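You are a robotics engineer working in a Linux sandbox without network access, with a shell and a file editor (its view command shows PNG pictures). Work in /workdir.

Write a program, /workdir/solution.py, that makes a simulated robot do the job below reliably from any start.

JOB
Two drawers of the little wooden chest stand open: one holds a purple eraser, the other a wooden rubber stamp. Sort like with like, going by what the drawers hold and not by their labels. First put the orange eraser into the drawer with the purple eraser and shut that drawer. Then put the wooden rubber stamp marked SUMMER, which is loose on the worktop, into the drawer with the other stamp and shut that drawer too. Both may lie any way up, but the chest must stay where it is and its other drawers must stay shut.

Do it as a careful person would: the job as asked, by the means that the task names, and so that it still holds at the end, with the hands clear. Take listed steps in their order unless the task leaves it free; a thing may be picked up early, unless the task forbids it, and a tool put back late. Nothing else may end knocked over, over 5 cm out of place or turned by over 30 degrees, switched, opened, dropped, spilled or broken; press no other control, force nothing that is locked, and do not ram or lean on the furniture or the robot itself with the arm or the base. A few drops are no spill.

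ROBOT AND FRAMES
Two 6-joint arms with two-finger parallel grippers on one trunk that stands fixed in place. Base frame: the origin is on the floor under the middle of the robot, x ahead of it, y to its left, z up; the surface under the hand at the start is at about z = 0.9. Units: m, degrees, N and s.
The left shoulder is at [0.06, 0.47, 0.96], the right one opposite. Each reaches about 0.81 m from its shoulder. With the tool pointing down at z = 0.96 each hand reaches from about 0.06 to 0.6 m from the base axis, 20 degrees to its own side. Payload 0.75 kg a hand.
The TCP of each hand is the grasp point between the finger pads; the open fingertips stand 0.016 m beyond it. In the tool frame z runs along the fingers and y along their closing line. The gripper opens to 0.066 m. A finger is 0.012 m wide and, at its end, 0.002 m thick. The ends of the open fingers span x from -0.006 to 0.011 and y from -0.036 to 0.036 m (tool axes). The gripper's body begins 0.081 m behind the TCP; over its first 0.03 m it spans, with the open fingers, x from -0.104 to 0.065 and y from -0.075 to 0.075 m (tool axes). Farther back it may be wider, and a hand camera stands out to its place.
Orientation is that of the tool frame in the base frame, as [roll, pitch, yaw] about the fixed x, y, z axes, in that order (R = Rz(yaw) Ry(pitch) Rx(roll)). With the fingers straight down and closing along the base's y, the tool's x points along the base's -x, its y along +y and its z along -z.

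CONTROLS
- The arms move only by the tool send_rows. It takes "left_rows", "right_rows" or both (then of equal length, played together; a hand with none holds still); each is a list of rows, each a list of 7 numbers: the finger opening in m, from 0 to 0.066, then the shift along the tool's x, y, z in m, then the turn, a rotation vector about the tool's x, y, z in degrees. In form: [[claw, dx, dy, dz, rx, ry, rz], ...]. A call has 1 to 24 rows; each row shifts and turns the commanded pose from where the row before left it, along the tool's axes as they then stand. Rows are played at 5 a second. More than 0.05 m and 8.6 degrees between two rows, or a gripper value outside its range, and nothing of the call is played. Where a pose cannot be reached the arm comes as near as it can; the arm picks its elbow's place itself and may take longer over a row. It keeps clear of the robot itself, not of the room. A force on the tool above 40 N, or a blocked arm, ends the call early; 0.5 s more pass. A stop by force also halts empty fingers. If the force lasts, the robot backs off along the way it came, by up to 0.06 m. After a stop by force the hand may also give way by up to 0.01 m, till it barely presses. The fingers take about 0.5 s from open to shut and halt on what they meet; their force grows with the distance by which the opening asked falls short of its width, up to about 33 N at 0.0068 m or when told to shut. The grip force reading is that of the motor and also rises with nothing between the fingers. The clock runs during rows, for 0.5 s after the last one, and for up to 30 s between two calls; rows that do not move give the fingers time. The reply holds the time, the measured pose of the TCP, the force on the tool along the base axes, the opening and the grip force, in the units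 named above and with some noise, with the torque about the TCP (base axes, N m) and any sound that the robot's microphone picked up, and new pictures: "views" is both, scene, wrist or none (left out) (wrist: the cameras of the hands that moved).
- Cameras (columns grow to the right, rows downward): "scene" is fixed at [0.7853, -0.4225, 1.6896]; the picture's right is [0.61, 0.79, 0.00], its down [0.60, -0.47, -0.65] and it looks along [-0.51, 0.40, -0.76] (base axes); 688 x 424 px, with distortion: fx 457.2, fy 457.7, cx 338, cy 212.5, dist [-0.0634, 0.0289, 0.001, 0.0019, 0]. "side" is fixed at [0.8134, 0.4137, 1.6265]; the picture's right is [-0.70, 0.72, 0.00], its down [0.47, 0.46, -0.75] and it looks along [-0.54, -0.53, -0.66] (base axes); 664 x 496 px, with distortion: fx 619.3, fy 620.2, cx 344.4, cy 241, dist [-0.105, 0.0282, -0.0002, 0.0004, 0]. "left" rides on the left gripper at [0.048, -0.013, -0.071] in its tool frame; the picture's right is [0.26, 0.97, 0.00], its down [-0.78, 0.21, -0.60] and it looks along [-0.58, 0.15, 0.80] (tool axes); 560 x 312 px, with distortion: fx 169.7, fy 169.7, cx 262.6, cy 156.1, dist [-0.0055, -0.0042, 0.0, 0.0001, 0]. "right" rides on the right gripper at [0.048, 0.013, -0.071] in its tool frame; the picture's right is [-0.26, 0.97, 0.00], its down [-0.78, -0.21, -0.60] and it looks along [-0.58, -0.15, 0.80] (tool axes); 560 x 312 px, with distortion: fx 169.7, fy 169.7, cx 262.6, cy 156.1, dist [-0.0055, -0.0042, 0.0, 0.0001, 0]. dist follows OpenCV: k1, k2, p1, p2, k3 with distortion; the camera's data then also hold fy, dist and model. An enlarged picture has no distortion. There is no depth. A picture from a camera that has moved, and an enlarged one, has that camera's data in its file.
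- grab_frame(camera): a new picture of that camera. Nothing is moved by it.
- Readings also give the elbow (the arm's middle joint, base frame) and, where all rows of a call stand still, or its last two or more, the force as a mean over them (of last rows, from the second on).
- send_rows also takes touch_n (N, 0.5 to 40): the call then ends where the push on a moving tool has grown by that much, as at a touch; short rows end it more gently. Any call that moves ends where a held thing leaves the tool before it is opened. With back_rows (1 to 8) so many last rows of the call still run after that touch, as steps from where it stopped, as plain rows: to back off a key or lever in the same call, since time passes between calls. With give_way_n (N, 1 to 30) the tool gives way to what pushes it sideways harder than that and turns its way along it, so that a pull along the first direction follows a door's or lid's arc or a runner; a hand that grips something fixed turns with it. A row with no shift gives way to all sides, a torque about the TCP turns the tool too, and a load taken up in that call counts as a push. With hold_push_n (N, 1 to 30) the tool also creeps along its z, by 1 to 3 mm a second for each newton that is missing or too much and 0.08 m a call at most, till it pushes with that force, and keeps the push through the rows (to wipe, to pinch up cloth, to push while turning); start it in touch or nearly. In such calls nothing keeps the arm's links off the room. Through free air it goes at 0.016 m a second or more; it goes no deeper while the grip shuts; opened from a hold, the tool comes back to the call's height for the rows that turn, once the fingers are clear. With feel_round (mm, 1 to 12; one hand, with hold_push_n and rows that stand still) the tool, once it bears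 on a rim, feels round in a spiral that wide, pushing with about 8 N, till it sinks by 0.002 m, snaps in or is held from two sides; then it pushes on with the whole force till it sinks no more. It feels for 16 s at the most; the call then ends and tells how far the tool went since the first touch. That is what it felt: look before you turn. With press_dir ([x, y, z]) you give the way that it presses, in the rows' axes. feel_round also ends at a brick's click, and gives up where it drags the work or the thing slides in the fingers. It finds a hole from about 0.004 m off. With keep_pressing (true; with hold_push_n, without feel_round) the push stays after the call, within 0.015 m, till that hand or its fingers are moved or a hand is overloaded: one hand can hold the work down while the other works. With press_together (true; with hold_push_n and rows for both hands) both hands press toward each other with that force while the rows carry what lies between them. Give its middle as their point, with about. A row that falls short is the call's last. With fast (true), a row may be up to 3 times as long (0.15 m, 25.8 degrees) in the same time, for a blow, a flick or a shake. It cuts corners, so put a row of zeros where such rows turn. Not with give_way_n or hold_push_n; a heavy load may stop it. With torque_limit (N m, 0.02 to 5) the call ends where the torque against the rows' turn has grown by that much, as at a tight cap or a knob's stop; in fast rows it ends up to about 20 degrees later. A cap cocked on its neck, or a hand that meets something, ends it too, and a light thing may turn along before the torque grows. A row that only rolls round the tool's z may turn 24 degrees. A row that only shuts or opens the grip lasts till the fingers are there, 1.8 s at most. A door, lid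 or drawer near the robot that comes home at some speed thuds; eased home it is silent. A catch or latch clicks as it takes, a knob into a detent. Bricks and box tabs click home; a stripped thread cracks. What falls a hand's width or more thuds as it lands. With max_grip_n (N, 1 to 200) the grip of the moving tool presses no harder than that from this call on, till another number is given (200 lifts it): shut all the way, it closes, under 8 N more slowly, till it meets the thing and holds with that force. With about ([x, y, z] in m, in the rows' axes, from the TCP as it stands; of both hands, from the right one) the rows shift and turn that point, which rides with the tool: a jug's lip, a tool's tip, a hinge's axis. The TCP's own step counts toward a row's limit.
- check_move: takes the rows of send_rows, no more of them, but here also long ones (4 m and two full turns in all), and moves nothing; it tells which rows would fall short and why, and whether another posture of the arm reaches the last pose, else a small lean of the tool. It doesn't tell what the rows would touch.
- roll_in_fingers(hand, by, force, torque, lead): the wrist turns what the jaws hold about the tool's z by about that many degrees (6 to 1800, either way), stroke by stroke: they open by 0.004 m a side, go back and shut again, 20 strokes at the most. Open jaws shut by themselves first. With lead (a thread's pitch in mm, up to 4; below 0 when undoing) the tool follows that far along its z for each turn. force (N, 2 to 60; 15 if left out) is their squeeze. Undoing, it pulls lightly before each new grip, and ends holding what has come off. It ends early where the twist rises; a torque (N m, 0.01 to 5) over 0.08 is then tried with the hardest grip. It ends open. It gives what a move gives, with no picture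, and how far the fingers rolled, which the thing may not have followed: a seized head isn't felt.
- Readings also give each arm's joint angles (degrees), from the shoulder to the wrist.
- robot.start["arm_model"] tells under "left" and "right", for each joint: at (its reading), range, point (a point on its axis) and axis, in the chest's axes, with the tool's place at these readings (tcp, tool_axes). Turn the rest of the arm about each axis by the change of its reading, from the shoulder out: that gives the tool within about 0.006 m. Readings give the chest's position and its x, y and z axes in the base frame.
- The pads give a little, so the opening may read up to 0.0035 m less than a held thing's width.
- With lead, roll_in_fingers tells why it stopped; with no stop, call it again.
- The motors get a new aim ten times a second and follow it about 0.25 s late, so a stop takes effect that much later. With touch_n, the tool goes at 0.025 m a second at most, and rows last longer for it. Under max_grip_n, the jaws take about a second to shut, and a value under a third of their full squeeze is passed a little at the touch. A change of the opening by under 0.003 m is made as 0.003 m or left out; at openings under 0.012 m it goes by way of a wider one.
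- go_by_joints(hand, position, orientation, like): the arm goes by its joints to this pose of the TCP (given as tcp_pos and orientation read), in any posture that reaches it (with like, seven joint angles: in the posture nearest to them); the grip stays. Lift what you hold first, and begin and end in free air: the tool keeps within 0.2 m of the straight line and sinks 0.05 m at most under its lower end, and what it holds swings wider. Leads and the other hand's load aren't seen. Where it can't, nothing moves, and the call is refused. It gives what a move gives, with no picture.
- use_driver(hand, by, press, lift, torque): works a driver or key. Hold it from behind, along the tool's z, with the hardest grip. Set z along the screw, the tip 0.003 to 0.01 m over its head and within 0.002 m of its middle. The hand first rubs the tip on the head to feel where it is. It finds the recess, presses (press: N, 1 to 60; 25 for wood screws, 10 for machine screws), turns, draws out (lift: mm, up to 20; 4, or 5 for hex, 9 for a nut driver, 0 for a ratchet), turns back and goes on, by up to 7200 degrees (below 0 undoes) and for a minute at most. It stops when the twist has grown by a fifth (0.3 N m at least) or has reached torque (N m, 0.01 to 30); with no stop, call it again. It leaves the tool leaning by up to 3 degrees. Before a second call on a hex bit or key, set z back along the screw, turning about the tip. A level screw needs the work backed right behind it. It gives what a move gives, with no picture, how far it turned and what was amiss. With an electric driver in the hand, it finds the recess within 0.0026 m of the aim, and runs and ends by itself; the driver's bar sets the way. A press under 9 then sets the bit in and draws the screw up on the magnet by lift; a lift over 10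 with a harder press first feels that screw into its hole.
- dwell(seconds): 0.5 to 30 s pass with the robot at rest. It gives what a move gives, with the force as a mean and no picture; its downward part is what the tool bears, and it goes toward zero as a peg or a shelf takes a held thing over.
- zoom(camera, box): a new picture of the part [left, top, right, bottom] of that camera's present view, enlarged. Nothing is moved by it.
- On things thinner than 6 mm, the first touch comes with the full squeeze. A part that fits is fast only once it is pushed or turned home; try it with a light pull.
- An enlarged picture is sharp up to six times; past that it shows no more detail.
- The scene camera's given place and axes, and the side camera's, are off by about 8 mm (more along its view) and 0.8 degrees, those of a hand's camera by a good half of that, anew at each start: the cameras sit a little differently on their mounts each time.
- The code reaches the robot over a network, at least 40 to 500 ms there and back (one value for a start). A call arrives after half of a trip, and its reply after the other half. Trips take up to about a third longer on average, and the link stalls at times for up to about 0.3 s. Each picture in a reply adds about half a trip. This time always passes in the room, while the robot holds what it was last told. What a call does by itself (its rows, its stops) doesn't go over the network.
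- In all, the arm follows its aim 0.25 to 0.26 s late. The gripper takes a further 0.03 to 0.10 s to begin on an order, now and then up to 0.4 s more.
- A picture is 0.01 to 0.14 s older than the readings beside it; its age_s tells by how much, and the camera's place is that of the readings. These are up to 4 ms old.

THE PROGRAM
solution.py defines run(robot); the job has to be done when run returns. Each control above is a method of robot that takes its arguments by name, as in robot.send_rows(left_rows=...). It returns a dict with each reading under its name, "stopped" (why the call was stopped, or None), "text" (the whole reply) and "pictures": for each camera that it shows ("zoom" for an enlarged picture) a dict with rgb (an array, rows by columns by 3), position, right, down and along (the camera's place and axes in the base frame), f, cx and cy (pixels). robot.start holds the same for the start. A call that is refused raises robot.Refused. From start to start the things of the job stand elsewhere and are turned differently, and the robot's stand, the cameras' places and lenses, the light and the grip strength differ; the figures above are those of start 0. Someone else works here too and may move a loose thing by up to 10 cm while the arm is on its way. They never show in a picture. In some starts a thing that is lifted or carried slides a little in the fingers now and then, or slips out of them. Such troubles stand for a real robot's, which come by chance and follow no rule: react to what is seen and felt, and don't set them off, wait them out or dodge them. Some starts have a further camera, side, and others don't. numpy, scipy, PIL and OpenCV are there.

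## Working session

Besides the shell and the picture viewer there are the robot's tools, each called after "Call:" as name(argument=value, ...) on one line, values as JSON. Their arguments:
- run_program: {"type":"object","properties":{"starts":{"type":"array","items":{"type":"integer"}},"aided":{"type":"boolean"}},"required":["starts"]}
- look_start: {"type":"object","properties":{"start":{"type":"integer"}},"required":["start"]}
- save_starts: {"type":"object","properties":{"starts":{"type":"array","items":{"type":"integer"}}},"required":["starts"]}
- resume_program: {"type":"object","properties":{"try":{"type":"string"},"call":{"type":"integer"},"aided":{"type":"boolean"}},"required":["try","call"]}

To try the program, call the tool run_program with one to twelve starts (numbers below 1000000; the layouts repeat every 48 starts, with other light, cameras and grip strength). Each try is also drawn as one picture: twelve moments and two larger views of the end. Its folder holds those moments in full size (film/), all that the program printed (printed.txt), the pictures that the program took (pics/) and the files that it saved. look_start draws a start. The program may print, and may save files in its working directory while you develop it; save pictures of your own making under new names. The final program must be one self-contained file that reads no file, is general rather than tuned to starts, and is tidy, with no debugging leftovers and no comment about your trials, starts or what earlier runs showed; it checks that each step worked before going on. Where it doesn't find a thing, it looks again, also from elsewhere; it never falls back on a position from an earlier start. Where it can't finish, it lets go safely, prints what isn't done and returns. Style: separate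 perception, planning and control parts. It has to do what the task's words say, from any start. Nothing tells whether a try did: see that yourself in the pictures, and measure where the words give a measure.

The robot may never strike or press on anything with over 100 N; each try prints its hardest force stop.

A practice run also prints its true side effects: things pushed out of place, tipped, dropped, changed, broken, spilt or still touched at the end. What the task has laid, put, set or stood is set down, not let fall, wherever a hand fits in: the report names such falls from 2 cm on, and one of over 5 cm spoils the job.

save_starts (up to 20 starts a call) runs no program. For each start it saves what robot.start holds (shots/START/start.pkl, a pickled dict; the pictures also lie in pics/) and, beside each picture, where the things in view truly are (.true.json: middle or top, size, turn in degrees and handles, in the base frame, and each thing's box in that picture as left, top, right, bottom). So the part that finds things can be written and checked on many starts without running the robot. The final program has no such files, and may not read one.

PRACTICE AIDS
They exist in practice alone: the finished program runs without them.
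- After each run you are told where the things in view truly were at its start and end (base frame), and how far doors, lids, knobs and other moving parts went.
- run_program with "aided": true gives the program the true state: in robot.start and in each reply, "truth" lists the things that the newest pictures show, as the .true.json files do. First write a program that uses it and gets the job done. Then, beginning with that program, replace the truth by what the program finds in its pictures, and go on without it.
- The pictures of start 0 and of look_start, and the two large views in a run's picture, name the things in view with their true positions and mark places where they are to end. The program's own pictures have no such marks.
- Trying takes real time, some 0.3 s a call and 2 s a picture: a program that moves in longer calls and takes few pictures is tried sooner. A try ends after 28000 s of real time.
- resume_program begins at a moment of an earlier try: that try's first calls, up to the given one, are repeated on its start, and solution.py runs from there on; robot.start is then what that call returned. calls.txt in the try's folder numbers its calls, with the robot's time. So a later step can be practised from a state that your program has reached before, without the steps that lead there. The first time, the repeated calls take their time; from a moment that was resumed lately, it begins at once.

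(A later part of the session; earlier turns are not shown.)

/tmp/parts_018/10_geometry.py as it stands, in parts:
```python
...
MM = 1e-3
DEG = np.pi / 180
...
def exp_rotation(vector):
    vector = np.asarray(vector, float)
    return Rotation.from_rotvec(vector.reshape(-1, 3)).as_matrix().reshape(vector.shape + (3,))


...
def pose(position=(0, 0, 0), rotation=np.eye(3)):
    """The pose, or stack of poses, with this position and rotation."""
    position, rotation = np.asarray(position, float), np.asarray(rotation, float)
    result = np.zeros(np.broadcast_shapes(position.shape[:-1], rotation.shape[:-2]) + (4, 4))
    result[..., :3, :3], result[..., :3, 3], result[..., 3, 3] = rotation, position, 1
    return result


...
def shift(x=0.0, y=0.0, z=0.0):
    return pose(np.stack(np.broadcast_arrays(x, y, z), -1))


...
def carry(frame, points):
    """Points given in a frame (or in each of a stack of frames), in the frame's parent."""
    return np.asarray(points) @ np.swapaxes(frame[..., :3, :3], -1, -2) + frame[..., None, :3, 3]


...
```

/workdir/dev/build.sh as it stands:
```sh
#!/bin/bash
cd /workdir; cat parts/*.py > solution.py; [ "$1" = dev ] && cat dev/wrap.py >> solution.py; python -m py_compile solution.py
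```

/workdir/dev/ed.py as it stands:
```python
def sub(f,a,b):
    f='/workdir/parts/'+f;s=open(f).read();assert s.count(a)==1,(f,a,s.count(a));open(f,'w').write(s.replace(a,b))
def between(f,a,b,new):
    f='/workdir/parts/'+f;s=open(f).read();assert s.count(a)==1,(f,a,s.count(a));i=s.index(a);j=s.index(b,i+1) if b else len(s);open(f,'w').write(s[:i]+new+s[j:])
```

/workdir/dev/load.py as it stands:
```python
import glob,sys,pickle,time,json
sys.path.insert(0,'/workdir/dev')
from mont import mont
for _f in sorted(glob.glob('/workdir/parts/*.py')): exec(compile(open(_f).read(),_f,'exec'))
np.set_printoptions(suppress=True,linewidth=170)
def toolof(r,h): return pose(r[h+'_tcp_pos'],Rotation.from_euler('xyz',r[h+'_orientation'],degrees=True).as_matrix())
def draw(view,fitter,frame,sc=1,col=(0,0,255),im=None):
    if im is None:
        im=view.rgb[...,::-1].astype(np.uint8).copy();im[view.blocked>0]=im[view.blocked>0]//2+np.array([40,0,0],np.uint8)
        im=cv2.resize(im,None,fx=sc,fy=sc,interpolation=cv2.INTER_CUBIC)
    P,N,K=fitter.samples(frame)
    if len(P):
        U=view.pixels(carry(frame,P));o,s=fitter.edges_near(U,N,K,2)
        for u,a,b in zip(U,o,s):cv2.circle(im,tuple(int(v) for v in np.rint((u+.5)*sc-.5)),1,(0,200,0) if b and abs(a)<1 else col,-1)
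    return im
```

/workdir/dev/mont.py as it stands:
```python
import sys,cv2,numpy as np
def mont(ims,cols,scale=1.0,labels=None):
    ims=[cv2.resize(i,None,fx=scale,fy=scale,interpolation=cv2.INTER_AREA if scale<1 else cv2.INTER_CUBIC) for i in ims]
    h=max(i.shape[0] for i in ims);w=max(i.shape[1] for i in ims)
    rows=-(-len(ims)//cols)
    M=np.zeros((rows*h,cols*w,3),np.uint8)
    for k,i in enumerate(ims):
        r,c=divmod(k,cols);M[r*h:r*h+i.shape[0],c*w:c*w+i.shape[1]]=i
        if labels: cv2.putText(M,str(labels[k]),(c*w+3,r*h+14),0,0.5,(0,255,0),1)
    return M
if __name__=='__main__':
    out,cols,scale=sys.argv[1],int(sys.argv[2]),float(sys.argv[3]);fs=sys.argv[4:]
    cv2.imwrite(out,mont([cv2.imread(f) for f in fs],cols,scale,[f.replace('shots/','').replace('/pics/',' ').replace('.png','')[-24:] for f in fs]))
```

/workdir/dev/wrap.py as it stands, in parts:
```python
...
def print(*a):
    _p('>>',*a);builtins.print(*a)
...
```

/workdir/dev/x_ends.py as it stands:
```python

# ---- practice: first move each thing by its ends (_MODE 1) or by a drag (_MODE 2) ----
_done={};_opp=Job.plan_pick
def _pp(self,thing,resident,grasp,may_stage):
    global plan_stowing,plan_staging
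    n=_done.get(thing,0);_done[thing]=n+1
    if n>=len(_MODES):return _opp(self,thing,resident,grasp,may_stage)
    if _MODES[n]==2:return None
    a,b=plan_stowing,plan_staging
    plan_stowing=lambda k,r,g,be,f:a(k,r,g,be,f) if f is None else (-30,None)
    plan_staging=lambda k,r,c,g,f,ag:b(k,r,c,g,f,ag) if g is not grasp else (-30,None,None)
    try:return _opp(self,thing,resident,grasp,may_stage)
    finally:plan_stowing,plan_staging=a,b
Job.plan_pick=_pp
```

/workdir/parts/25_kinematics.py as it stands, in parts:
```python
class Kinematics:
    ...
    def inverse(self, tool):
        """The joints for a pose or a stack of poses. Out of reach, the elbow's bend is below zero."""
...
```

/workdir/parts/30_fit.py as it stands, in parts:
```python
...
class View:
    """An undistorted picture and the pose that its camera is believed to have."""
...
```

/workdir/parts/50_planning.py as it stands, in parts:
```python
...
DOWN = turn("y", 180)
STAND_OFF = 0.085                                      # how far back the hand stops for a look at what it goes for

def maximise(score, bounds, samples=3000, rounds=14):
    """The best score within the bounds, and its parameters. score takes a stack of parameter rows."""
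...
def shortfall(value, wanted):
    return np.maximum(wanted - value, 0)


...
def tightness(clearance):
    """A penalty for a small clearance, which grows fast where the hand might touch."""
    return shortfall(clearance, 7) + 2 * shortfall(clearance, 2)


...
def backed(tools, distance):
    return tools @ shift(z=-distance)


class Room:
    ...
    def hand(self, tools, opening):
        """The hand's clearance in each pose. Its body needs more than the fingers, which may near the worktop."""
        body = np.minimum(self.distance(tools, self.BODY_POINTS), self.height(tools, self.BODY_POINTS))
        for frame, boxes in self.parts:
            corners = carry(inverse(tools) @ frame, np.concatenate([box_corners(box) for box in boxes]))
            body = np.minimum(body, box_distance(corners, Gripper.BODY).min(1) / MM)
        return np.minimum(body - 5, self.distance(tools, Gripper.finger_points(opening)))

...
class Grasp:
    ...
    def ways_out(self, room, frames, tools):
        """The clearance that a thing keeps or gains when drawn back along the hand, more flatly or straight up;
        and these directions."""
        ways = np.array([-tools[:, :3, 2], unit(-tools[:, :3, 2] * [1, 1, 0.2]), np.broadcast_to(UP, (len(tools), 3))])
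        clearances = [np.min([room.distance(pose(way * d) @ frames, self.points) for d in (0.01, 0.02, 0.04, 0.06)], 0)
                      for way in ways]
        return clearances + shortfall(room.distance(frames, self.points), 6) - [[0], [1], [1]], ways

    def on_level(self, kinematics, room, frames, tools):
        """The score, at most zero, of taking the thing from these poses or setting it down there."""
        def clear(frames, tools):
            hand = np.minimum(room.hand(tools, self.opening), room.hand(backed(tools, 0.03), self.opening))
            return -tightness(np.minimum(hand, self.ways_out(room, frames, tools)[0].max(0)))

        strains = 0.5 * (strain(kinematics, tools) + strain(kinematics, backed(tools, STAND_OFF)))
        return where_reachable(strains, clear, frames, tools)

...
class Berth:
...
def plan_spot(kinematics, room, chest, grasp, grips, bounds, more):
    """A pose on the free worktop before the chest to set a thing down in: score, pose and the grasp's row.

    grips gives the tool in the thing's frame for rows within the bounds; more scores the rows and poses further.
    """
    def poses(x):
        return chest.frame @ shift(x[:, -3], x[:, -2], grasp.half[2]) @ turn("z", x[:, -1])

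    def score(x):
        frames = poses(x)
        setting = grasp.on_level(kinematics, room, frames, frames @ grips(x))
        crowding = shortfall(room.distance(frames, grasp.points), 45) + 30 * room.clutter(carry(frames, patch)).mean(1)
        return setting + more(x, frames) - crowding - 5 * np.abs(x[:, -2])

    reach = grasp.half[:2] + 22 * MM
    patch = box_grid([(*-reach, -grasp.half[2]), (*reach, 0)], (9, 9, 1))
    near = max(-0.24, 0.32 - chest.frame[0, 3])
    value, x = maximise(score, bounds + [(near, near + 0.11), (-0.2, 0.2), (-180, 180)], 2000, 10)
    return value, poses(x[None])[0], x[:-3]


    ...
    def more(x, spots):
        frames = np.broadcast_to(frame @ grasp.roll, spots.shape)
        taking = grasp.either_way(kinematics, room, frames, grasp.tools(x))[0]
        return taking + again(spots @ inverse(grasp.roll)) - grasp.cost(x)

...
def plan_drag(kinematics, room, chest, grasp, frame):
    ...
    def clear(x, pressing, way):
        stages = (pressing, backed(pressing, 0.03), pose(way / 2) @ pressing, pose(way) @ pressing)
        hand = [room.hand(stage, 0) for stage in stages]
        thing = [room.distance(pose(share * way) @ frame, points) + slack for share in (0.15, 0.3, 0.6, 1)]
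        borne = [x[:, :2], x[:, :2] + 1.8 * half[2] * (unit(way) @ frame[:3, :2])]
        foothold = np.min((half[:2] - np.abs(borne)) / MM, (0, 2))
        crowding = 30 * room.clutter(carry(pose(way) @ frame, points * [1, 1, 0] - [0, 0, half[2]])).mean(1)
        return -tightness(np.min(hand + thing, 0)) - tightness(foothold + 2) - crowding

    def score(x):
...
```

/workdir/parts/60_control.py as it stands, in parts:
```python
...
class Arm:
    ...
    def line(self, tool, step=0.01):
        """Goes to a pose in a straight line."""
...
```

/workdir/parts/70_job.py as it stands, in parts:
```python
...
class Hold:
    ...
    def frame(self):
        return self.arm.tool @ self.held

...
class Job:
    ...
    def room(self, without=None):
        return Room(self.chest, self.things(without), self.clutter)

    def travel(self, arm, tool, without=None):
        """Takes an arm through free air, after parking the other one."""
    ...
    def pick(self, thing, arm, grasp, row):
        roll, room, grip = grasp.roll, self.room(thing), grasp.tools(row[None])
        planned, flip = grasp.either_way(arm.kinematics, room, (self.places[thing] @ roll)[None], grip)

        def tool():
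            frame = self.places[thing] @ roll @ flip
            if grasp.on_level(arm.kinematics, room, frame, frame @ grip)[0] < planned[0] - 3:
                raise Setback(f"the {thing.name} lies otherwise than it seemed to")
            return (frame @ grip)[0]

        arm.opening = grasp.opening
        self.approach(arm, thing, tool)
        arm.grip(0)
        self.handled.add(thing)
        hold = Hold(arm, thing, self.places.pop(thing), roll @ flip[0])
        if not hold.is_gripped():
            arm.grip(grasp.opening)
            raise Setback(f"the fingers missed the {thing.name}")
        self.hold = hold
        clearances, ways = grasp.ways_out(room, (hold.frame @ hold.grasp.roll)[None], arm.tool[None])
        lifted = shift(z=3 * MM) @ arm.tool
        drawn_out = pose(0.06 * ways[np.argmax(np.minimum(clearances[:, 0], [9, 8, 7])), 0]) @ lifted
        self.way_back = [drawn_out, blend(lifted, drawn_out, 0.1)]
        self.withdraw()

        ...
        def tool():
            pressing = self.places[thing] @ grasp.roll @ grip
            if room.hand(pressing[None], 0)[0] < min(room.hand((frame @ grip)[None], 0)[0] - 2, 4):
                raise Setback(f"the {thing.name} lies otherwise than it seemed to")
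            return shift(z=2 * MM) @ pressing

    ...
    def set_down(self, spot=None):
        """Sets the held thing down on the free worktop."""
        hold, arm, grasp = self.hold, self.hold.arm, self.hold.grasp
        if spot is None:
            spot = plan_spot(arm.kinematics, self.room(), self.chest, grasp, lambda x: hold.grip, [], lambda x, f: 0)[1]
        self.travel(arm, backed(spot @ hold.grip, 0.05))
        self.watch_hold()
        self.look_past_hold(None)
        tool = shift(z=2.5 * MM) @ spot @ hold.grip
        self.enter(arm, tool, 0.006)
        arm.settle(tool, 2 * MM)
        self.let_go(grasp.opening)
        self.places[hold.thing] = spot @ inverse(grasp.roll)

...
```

```bash
cd /workdir; ls shots | head -3; cat > /tmp/t.py <<'EOF'
exec(open('/workdir/dev/load.py').read())
ims=[]
for s in (0,43,17):
    st=pickle.load(open(f'/workdir/shots/{s}/start.pkl','rb'));p=st['pictures']['scene'];v=View(p)
    xs=np.arange(.15,.75,.001);ys=np.arange(-.6,.6,.002);P=np.stack(np.broadcast_arrays(xs[None],ys[:,None],.9),-1)
    L=carry(inverse(v.frame),P.reshape(-1,3));u,_=cv2.projectPoints(L,np.zeros(3),np.zeros(3),np.array([[p['f'],0,p['cx']],[0,p['f'],p['cy']],[0,0,1]]),np.array(p.get('dist',[0]*5),float))
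    u=u.reshape(len(ys),len(xs),2).astype(np.float32);im=cv2.remap(np.array(p['rgb'],np.uint8)[...,::-1].copy(),u[...,0],u[...,1],1)
    for x in (.2,.25,.3,.35):cv2.line(im,(int((x-.15)*1000),0),(int((x-.15)*1000),600),(0,255,0),1)
    ims.append(im)
cv2.imwrite('/tmp/a.png',np.hstack(ims))
EOF
python /tmp/t.py
```

```text
0
1
10
```

View /tmp/a.png

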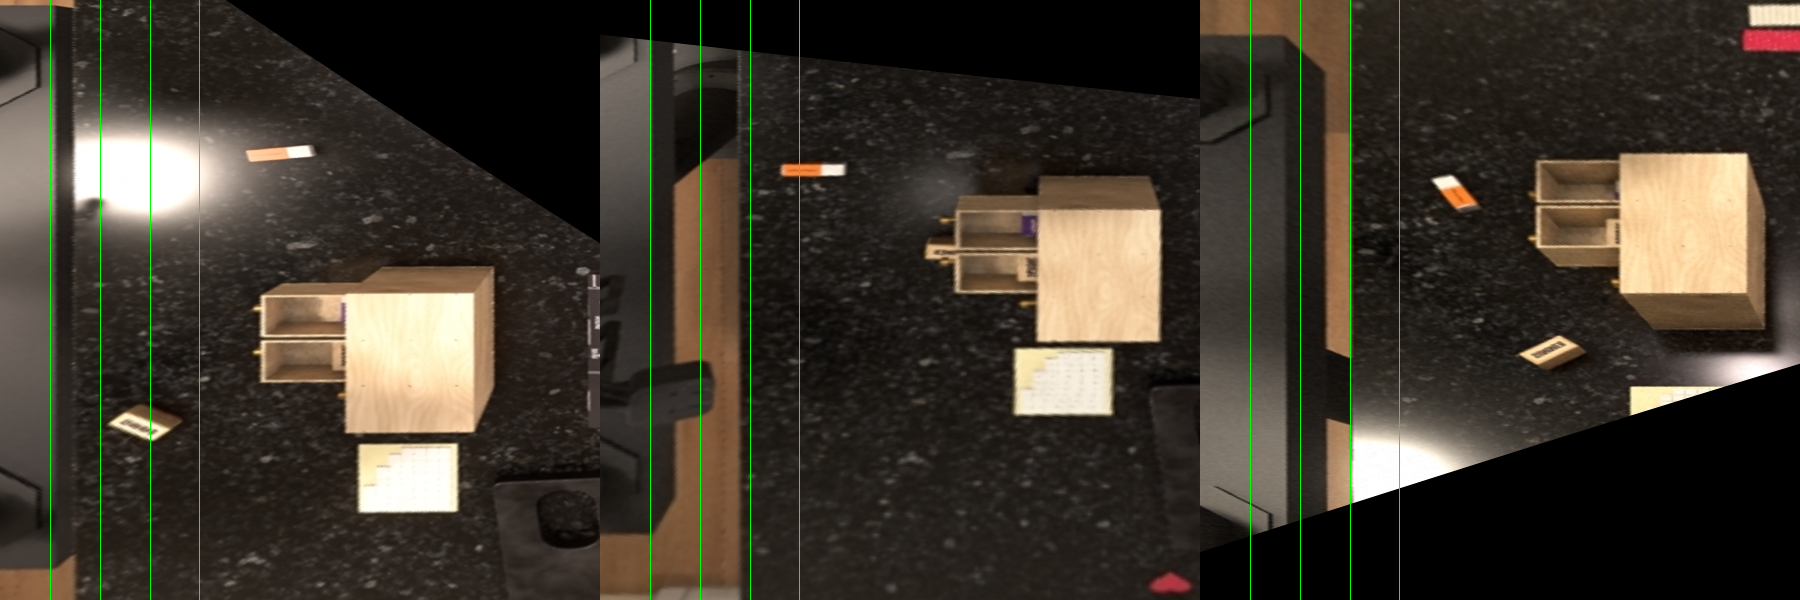

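```bash
cd /workdir; cat > dev/edge.py <<'EOF'
exec(open('/workdir/dev/load.py').read())
for f in sorted(sum([glob.glob(f'/workdir/runs/{a}*/rec.pkl') for a in sys.argv[1:]],[])):
    st,log=pickle.load(open(f,'rb'));prev=st;out=[];cur=None;edge=None
    for n,k,r in log:
        if isinstance(r,str):continue
        for t in r.get('truth') or []:
            if t['name']=='trim chest' and edge is None:edge=t['centre'][0]-.36
        if n!='send_rows':continue
        h='left' if 'left_rows' in k else 'right';rows=np.array(k[h+'_rows'])
        if rows[0,0]==0 and prev[h+'_grip_width']>.018 and prev[h+'_grip_width']<.029:
            T=toolof(prev,h);P=[]
            for row in rows:T=T@pose(row[1:4],exp_rotation(row[4:]*DEG));P.append(carry(T,[(0,0,.012)])[0])
            if cur is None:cur=[carry(toolof(prev,h),[(0,0,.012)])[0]];out.append(cur)
            cur+=P
        else:cur=None
        prev=r
    s=''
    for c in out:
        c=np.array(c);k=c[:,0].argmin();s+=f' | {1000*(c[0,0]-edge):.0f}>{1000*(c[k,0]-edge):.0f}(h{1000*(c[k,2]-.9):.0f},top{1000*(c[:,2].max()-.9):.0f})>{1000*(c[-1,0]-edge):.0f}'
    print(f.split('/')[-2][4:],s)
EOF
python dev/edge.py 024 025 026
```

```text
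start243  | 171>49(h141,top141)>64 | 87>67(h66,top167)>282 | 187>152(h72,top72)>152 | 186>153(h74,top176)>267
start254  | 122>54(h71,top114)>82 | 83>80(h71,top164)>278 | 195>172(h194,top194)>263
start257  | 109>109(h8,top157)>282 | 210>71(h50,top87)>103 | 85>85(h19,top177)>262
start268  | 67>57(h70,top166)>282 | 232>54(h54,top84)>62 | 55>55(h23,top174)>269
start269  | 176>63(h36,top63)>77 | 65>65(h10,top164)>277 | 98>72(h67,top154)>265
start275  | 148>57(h42,top61)>76 | 89>68(h66,top163)>286 | 203>161(h68,top227)>269
start276  | 205>179(h115,top147)>268 | 158>141(h68,top163)>269
start281  | 151>63(h57,top71)>80 | 93>86(h71,top168)>280 | 245>176(h188,top188)>265
start290  | 237>191(h212,top212)>279 | 116>99(h74,top180)>275
start303  | 236>185(h155,top155)>270 | 127>127(h21,top153)>266
start317  | 174>63(h36,top64)>82 | 70>70(h9,top163)>276 | 93>71(h79,top153)>265
start320  | 91>80(h74,top166)>279 | 233>132(h51,top134)>139 | 135>125(h63,top154)>269
start331  | 70>64(h73,top158)>281 | 223>178(h104,top161)>266
start333  | 230>60(h53,top165)>85 | 74>73(h28,top164)>277 | 316>89(h5,top77)>89 | 86>57(h70,top70)>57 | 56>23(h72,top166)>265
start290  | 162>155(h72,top155)>279 | 105>79(h64,top172)>270
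start292  | 71>70(h24,top174)>278 | 246>184(h199,top199)>270
start294  | 171>157(h69,top150)>278 | 285>83(h44,top79)>103 | 92>92(h31,top171)>267
start295  | 215>189(h206,top206)>276 | 234>74(h69,top142)>79 | 89>89(h30,top168)>268
start297  | 196>192(h117,top160)>273 | 122>112(h73,top157)>269
start299  | 96>96(h12,top171)>283 | 123>96(h65,top168)>263
```

```bash
cd /workdir; cat dev/t3.py; sed -n '/^def shortfall/,/^def backed/p' parts/50_planning.py
```

```text
# planning over layouts with the real Job methods:  t3.py [layouts]  |  t3.py mc SEED N
exec(open('/workdir/dev/load.py').read())
def truth(s):
    T={}
    for c in('scene','side','left','right'):
        for t in json.load(open(f'shots/{s}/pics/000_{c}.true.json'))['things']:
            if 'centre' in t and not(t['name']=='eraser' and t['centre'][2]>.93):T[t['name']]=t
    return T
class _A:
    def __init__(s,st,h):s.hand=h;s.kinematics=Kinematics(st,h)
_V=[]
for _n in('plan_stowing','plan_staging','plan_drag'):
    def _w(g,n):
        def f(*a):r=g(*a);_V.append(f'{n[5:8]}{r[0]:.1f}');return r
        return f
    globals()[_n]=_w(globals()[_n],_n)
def case(s,col,F=np.eye(4),quiet=False):
    st=pickle.load(open(f'shots/{s}/start.pkl','rb'));T=truth(s);g=T['gems drawer']['centre']
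    J=Job.__new__(Job);J.arms={h:_A(st,h) for h in HANDS};J.chest=Chest(shift(g[0]+.027,g[1],.9),[.075*(col==0),.075,0]);J.clutter=lambda p:np.zeros(p.shape[:-1])
    J.residents={r:(c,shift(-.005,Chest.COLUMNS[c],.058+r.half[2])@turn('z',90)) for c,r in((0,PURPLE_ERASER),(1,OTHER_STAMP)) if c>=col}
    J.places={th:pose(T[n]['centre'])@turn('z',T[n]['yaw']) for th,n in((ORANGE_ERASER,'eraser'),(LOOSE_STAMP,'summer stamp'))[col:]}
    th,res=((ORANGE_ERASER,PURPLE_ERASER),(LOOSE_STAMP,OTHER_STAMP))[col];J.places[th]=F@J.places[th];P=J.places[th]
    if J.room(th).distance(P[None],Grasp(th,np.eye(4)).points)[0]<3:return 0
    gr=J.choose_grasp(th);t0=time.time();del _V[:]
    if quiet and J.best_arm(lambda k:plan_taking(k,J.room(th),gr,P@gr.roll))[0]>-3:return 1
    p=J.plan_pick(th,res,gr,True);L=inverse(J.chest.frame)@P
    if p is None:J.best_arm(lambda k:plan_drag(k,J.room(th),J.chest,gr,P@gr.roll));o='DRAG'
    else:o=f'{p[0].hand[0]} {"ENDS" if p[1] is not gr else ""} l{p[2][0]:.0f} {"stage" if p[3] is not None else ""}'
    print(s,th.name[:6],f'{P[0,3]:.2f}',(L[:2,3]*1e3).round(),round(heading(L)),o,' '.join(_V),f'{time.time()-t0:.0f}s',flush=True)
    return 1
if sys.argv[1:2]==['mc']:
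    rng=np.random.default_rng(int(sys.argv[2]));n=0
    while n<int(sys.argv[3]):
        a=rng.uniform(0,2*np.pi);d=rng.uniform(.05,.1)
        n+=case(rng.integers(48),rng.integers(2),shift(d*np.cos(a),d*np.sin(a)),True)
elif sys.argv[1:2]!=['none']:
    for s in [int(a) for a in sys.argv[1:]] or range(48):
        for col in(0,1):case(s,col)
def shortfall(value, wanted):
    return np.maximum(wanted - value, 0)


def strain(kinematics, tools):
    """A penalty for poses with the arm stretched or near its joints' limits, and a large one beyond them."""
    joints = kinematics.inverse(tools)
    room = kinematics.room(joints)
    return 0.15 * shortfall(room, 14) + 3 * shortfall(room, 1) + 0.12 * shortfall(joints[..., 2] / DEG, 36)


def tightness(clearance):
    """A penalty for a small clearance, which grows fast where the hand might touch."""
    return shortfall(clearance, 7) + 2 * shortfall(clearance, 2)


def where_reachable(strains, function, *stacks):
    """The function of those rows of the stacks whose strain is bearable, less the strain."""
    values, fair = np.full(len(strains), -30.0), strains < 25
    if fair.any():
        values[fair] = np.maximum(function(*(stack[fair] for stack in stacks)), -30)
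    return values - strains


def backed(tools, distance):
```

```bash
cd /workdir; sed -i 's/{"stage" if p\[3\] is not None else ""}/{"stage%d"%((p[3][0,3]-J.chest.frame[0,3])*1e3) if p[3] is not None else ""}/' dev/t3.py; export OMP_NUM_THREADS=1; LS="3 14 17 29 35 41 45 7 6 28 36 32"; python dev/t3.py $LS > /tmp/before.txt & cp -r parts /tmp/parts_before; sleep 5; cat > /tmp/e7.py <<'EOF'
exec(open('/workdir/dev/ed.py').read())
P='50_planning.py';J='70_job.py'
sub(P,'''STAND_OFF = 0.085 ''','''APRON = 0.24                                           # how far before the chest the worktop is trusted to bear a thing
STAND_OFF = 0.085 ''')
sub(P,'''        return setting + more(x, frames) - crowding - 5 * np.abs(x[:, -2])
''','''        return setting + more(x, frames) - crowding - 5 * np.abs(x[:, -2]) - 15 * shortfall(x[:, -3], 0.06 - APRON)
''')
sub(P,'''    near = max(-0.24, 0.32 - chest.frame[0, 3])
    value, x = maximise(score, bounds + [(near, near + 0.11), (-0.2, 0.2), (-180, 180)], 2000, 10)
''','''    value, x = maximise(score, bounds + [(0.015 - APRON, 0.125 - APRON), (-0.2, 0.2), (-180, 180)], 2000, 10)
''')
sub(P,'''        return -tightness(np.min(hand + thing, 0)) - tightness(foothold + 2) - crowding
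''','''        astray = shortfall((inverse(chest.frame) @ pose(way) @ frame)[:, 0, 3], -APRON) / MM
        return -tightness(np.min(hand + thing, 0)) - tightness(foothold + 2) - crowding - astray
''')
sub(P,'''    def on_level(self, kinematics, room, frames, tools):
''','''    def way_out(self, room, frame, tool):
        """The best of these directions. Where the hand is free to rise, the thing stays over the place where it lay."""
        clearances, ways = self.ways_out(room, frame[None], tool[None])
        free = room.hand(shift(z=np.array([0.02, 0.04, 0.06])) @ tool, self.opening).min() > 10
        return ways[np.argmax(np.minimum(clearances[:, 0], [9, 8, 10 if free else 7])), 0]

    def on_level(self, kinematics, room, frames, tools):
''')
sub(J,'''        clearances, ways = grasp.ways_out(room, (hold.frame @ hold.grasp.roll)[None], arm.tool[None])
        lifted = shift(z=3 * MM) @ arm.tool
        drawn_out = pose(0.06 * ways[np.argmax(np.minimum(clearances[:, 0], [9, 8, 7])), 0]) @ lifted
''','''        lifted = shift(z=3 * MM) @ arm.tool
        drawn_out = pose(0.06 * grasp.way_out(room, hold.frame @ hold.grasp.roll, arm.tool)) @ lifted
''')
sub(J,'''        self.travel(arm, backed(spot @ hold.grip, 0.05))
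''','''        self.travel(arm, pose(0.045 * grasp.way_out(self.room(), spot, spot @ hold.grip)) @ spot @ hold.grip)
''')
EOF
python /tmp/e7.py; python dev/t3.py $LS > /tmp/after.txt; wait; paste -d'\n' /tmp/before.txt /tmp/after.txt | grep stage | cut -c1-140
```

```text
3 orange 0.46 [-134. -213.] 129 l  l-42 stage-225 sto-1.8 sto-1.5 sto1.3 sto-1.9 sta-0.3 sta-0.7 35s
3 orange 0.46 [-134. -213.] 129 l  l-42 stage-137 sto-1.8 sto-1.5 sto1.3 sto-1.9 sta-0.3 sta-0.8 34s
14 orange 0.45 [ -92. -306.] -24 r  l32 stage-222 sto-6.0 sto-2.1 sto4.2 sto-2.1 sta-3.5 sta-0.3 30s
14 orange 0.45 [ -92. -306.] -24 r  l-37 stage-177 sto-6.0 sto-2.1 sto4.2 sto-2.1 sta-3.5 sta-0.3 31s
17 SUMMER 0.50 [-95. 174.] -43 l  l-16 stage-234 sto-4.0 sto-30.0 sto-4.5 sto-0.0 sta-0.1 sta-283.5 10s
17 SUMMER 0.50 [-95. 174.] -43 l  l-22 stage-179 sto-4.0 sto-30.0 sto-4.5 sto-0.0 sta-0.2 sta-283.5 10s
29 orange 0.41 [-131. -345.] -121 r  l-33 stage-220 sto-25.8 sto-2.0 sto4.2 sto-2.0 sta-178.0 sta-0.3 25s
29 orange 0.41 [-131. -345.] -121 r  l-36 stage-173 sto-25.8 sto-2.0 sto4.2 sto-2.0 sta-178.0 sta-0.3 25s
35 orange 0.44 [-158. -270.] 53 r  l-25 stage-226 sto-28.2 sto-1.1 sto1.8 sto-1.1 sta-207.8 sta-0.2 23s
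35 orange 0.44 [-158. -270.] 53 r  l32 stage-179 sto-28.2 sto-1.1 sto1.8 sto-1.1 sta-207.8 sta-0.3 22s
41 orange 0.39 [-153. -223.] 64 r  l-32 stage-224 sto-0.6 sto-2.1 sto4.3 sto-2.1 sta-2.0 sta-0.3 31s
41 orange 0.39 [-153. -223.] 64 r  l-35 stage-177 sto-0.6 sto-2.1 sto4.3 sto-2.1 sta-2.0 sta-0.3 30s
45 orange 0.47 [ -76. -120.] -76 r  l-40 stage-215 sto-43.0 sto1.5 sto-13.0 sto4.5 sta-32.7 sta-0.3 27s
45 orange 0.47 [ -76. -120.] -76 r  l-40 stage-169 sto-43.0 sto1.5 sto-13.0 sto4.5 sta-32.7 sta-0.3 26s
45 SUMMER 0.55 [  7. 164.] 162 l  l25 stage-140 sto-2.0 sto-27.3 sto-0.9 sto2.7 sta-0.2 sta-234.7 11s
45 SUMMER 0.55 [  7. 164.] 162 l  l25 stage-157 sto-2.0 sto-27.3 sto-0.9 sto2.7 sta-0.2 sta-234.7 11s
7 SUMMER 0.47 [-71.  72.] -64 l  l-18 stage-193 sto-0.8 sto-27.4 sto-0.9 sto2.6 sta-0.1 sta-36.8 11s
7 SUMMER 0.47 [-71.  72.] -64 l  l-20 stage-171 sto-0.8 sto-27.4 sto-0.9 sto2.6 sta-0.2 sta-36.8 11s
6 SUMMER 0.52 [-27. 175.] -26 l  l-13 stage-217 sto-1.2 sto-27.3 sto-1.4 sto2.7 sta-0.1 sta-274.3 11s
6 SUMMER 0.52 [-27. 175.] -26 l  l-17 stage-179 sto-1.2 sto-27.3 sto-1.4 sto2.7 sta-0.1 sta-274.3 11s
28 SUMMER 0.52 [-74. 272.] 94 l  l-16 stage-240 sto-4.1 sto-30.0 sto-4.1 sto0.0 sta-0.1 sta-169.2 11s
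28 SUMMER 0.52 [-74. 272.] 94 l  l22 stage-174 sto-4.1 sto-30.0 sto-4.1 sto0.0 sta-0.2 sta-169.2 10s
36 orange 0.49 [-101. -140.] -23 r  l-27 stage-203 sto-61.8 sto2.5 sto-31.8 sto4.3 sta-94.5 sta-0.2 21s
36 orange 0.49 [-101. -140.] -23 r  l-39 stage-179 sto-61.8 sto2.5 sto-31.8 sto4.3 sta-94.0 sta-0.3 20s
32 SUMMER 0.47 [-75.  92.] 57 l  l3 stage-191 sto0.9 sto-41.3 sto4.5 sto-11.3 sta-2.3 sta-74.0 18s
32 SUMMER 0.47 [-75.  92.] 57 l  l4 stage-161 sto0.9 sto-41.3 sto4.5 sto-11.3 sta-2.3 sta-74.0 18s
```

```bash
cd /workdir; awk 'length>120 {print FILENAME": "FNR}' parts/*.py; dev/build.sh dev; echo '_MODES=[1,2]' >> solution.py; cat dev/x_ends.py >> solution.py
```

```text
(no output)
```

Call:
run_program(starts=[308,310], aided=true)

```text
start 308: the program ran to its end; ended at 457 s after 213 calls; force stops 0; side effects: none; picture: runs/029_start308/film.png
truly, at the start (base frame, m): eraser middle [0.384, -0.195, 0.906], turned 45.0 degrees; inside of the tags drawer top [0.521, -0.029, 0.958], turned -90.0 degrees; tags drawer middle [0.518, -0.029, 0.97], slid to 0.075 (shut 0.0, open 0.075); summer stamp middle [0.461, 0.244, 0.913], turned -74.0 degrees; inside of the gems drawer top [0.521, 0.05, 0.958], turned -90.0 degrees; gems drawer middle [0.518, 0.05, 0.97], slid to 0.075 (shut 0.0, open 0.075); eraser middle [0.54, -0.028, 0.964], turned -90.0 degrees; school stamp middle [0.54, 0.05, 0.971], turned -90.0 degrees; buttons drawer middle [0.593, 0.129, 0.97], slid to 0.0 (shut 0.0, open 0.075); trim chest middle [0.6, 0.05, 0.952], turned -90.0 degrees; studs drawer middle [0.593, 0.129, 0.92], slid to 0.0 (shut 0.0, open 0.075)
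truly, at the end (base frame, m): eraser middle [0.584, -0.026, 0.97], turned 44.0 degrees; inside of the tags drawer top [0.601, -0.028, 0.958], turned -90.0 degrees; tags drawer middle [0.599, -0.028, 0.97], slid to 0.0 (shut 0.0, open 0.075); summer stamp middle [0.583, 0.049, 0.971], turned 81.0 degrees; inside of the gems drawer top [0.601, 0.05, 0.958], turned -90.0 degrees; gems drawer middle [0.598, 0.05, 0.97], slid to 0.0 (shut 0.0, open 0.075); foam square middle [0.533, 0.406, 0.901], turned -90.0 degrees; foam square middle [0.533, 0.393, 0.901], turned -90.0 degrees; foam square middle [0.533, 0.381, 0.901], turned -90.0 degrees; foam square middle [0.533, 0.368, 0.901], turned -90.0 degrees; foam square middle [0.545, 0.406, 0.901], turned -90.0 degrees; foam square middle [0.545, 0.393, 0.901], turned -90.0 degrees; foam square middle [0.545, 0.381, 0.901], turned -90.0 degrees; foam square middle [0.545, 0.368, 0.901], turned -90.0 degrees; foam square middle [0.558, 0.406, 0.901], turned -90.0 degrees; foam square middle [0.545, 0.356, 0.901], turned -90.0 degrees
truly, parts that move: tags drawer slides from 0 (shut) to 75 (open) mm: 75 at the start, -0 to 75 on the way, 0 at the end; gems drawer slides from 0 (shut) to 75 (open) mm: 75 at the start, -0 to 75 on the way, 0 at the end; buttons drawer slides from 0 (shut) to 75 (open) mm: 0 at the start, 0 to 0 on the way, 0 at the end; studs drawer slides from 0 (shut) to 75 (open) mm: 0 at the start, 0 to 0 on the way, 0 at the end; top middle drawer unit drawer slides from 0 (shut) to 475 (open) mm: 0 at the start, 0 to 0 on the way, 0 at the end; spares drawer slides from 0 (shut) to 75 (open) mm: 0 at the start, 0 to 0 on the way, 0 at the end; top right drawer unit drawer slides from 0 (shut) to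 475 (open) mm: 0 at the start, 0 to 0 on the way, 0 at the end; second middle drawer unit drawer slides from 0 (shut) to 475 (open) mm: 0 at the start, 0 to 0 on the way, 0 at the end
Done: put the orange eraser with the purple eraser
Done: shut the purple eraser's drawer
Done: put the SUMMER stamp with the other stamp
Done: shut the other stamp's drawer
cpu 105 calls 213

start 310: the program ran to its end; ended at 412 s after 196 calls; force stops 0; side effects: none; picture: runs/029_start310/film.png
truly, at the start (base frame, m): eraser middle [0.414, -0.197, 0.906], turned -14.0 degrees; inside of the tags drawer top [0.521, -0.129, 0.958], turned -90.0 degrees; tags drawer middle [0.518, -0.129, 0.97], slid to 0.075 (shut 0.0, open 0.075); summer stamp middle [0.312, 0.156, 0.913], turned -1.0 degrees; inside of the gems drawer top [0.521, -0.05, 0.958], turned -90.0 degrees; gems drawer middle [0.518, -0.05, 0.97], slid to 0.075 (shut 0.0, open 0.075); eraser middle [0.54, -0.128, 0.964], turned -90.0 degrees; school stamp middle [0.54, -0.05, 0.971], turned -90.0 degrees; foam square middle [0.533, 0.306, 0.901], turned -90.0 degrees; foam square middle [0.533, 0.293, 0.901], turned -90.0 degrees; foam square middle [0.545, 0.306, 0.901], turned -90.0 degrees; foam square middle [0.533, 0.281, 0.901], turned -90.0 degrees; foam square middle [0.545, 0.293, 0.901], turned -90.0 degrees; foam square middle [0.558, 0.306, 0.901], turned -90.0 degrees; foam square middle [0.533, 0.268, 0.901], turned -90.0 degrees; foam square middle [0.545, 0.281, 0.901], turned -90.0 degrees
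truly, at the end (base frame, m): eraser middle [0.58, -0.127, 0.97], turned 49.0 degrees; inside of the tags drawer top [0.599, -0.129, 0.958], turned -89.0 degrees; tags drawer middle [0.596, -0.129, 0.97], slid to 0.0 (shut 0.0, open 0.075); summer stamp middle [0.58, -0.049, 0.972], turned -85.0 degrees; inside of the gems drawer top [0.597, -0.05, 0.958], turned -89.0 degrees; gems drawer middle [0.594, -0.05, 0.97], slid to 0.0014 (shut 0.0, open 0.075); foam square middle [0.533, 0.306, 0.901], turned -90.0 degrees; foam square middle [0.533, 0.293, 0.901], turned -90.0 degrees; foam square middle [0.545, 0.306, 0.901], turned -90.0 degrees; foam square middle [0.533, 0.281, 0.901], turned -90.0 degrees; foam square middle [0.545, 0.293, 0.901], turned -90.0 degrees; foam square middle [0.533, 0.268, 0.901], turned -90.0 degrees; foam square middle [0.558, 0.306, 0.901], turned -90.0 degrees; foam square middle [0.545, 0.281, 0.901], turned -90.0 degrees; foam square middle [0.558, 0.293, 0.901], turned -90.0 degrees; foam square middle [0.545, 0.268, 0.901], turned -90.0 degrees
truly, parts that move: tags drawer slides from 0 (shut) to 75 (open) mm: 75 at the start, -0 to 75 on the way, 0 at the end; gems drawer slides from 0 (shut) to 75 (open) mm: 75 at the start, 1.4 to 75 on the way, 1.4 at the end; buttons drawer slides from 0 (shut) to 75 (open) mm: 0 at the start, 0 to 0 on the way, 0 at the end; spares drawer slides from 0 (shut) to 75 (open) mm: 0 at the start, 0 to 0 on the way, 0 at the end; studs drawer slides from 0 (shut) to 75 (open) mm: 0 at the start, 0 to 0 on the way, 0 at the end; scraps drawer slides from 0 (shut) to 75 (open) mm: 0 at the start, 0 to 0 on the way, 0 at the end; second middle drawer unit drawer slides from 0 (shut) to 475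 (open) mm: 0 at the start, 0 to 0 on the way, 0 at the end
Trying again: the orange eraser lies otherwise than it seemed to.
Done: put the orange eraser with the purple eraser
Done: shut the purple eraser's drawer
Trying again: the SUMMER stamp isn't where it was.
Done: put the SUMMER stamp with the other stamp
Done: shut the other stamp's drawer
cpu 103 calls 196
```

```bash
cd /workdir && cat dev/build.sh && dev/build.sh && wc solution.py && grep -n "truth\|pickle\|open(" solution.py | head
```

```text
#!/bin/bash
cd /workdir; cat parts/*.py > solution.py; [ "$1" = dev ] && cat dev/wrap.py >> solution.py; python -m py_compile solution.py
  2231  13760 112992 solution.py
```

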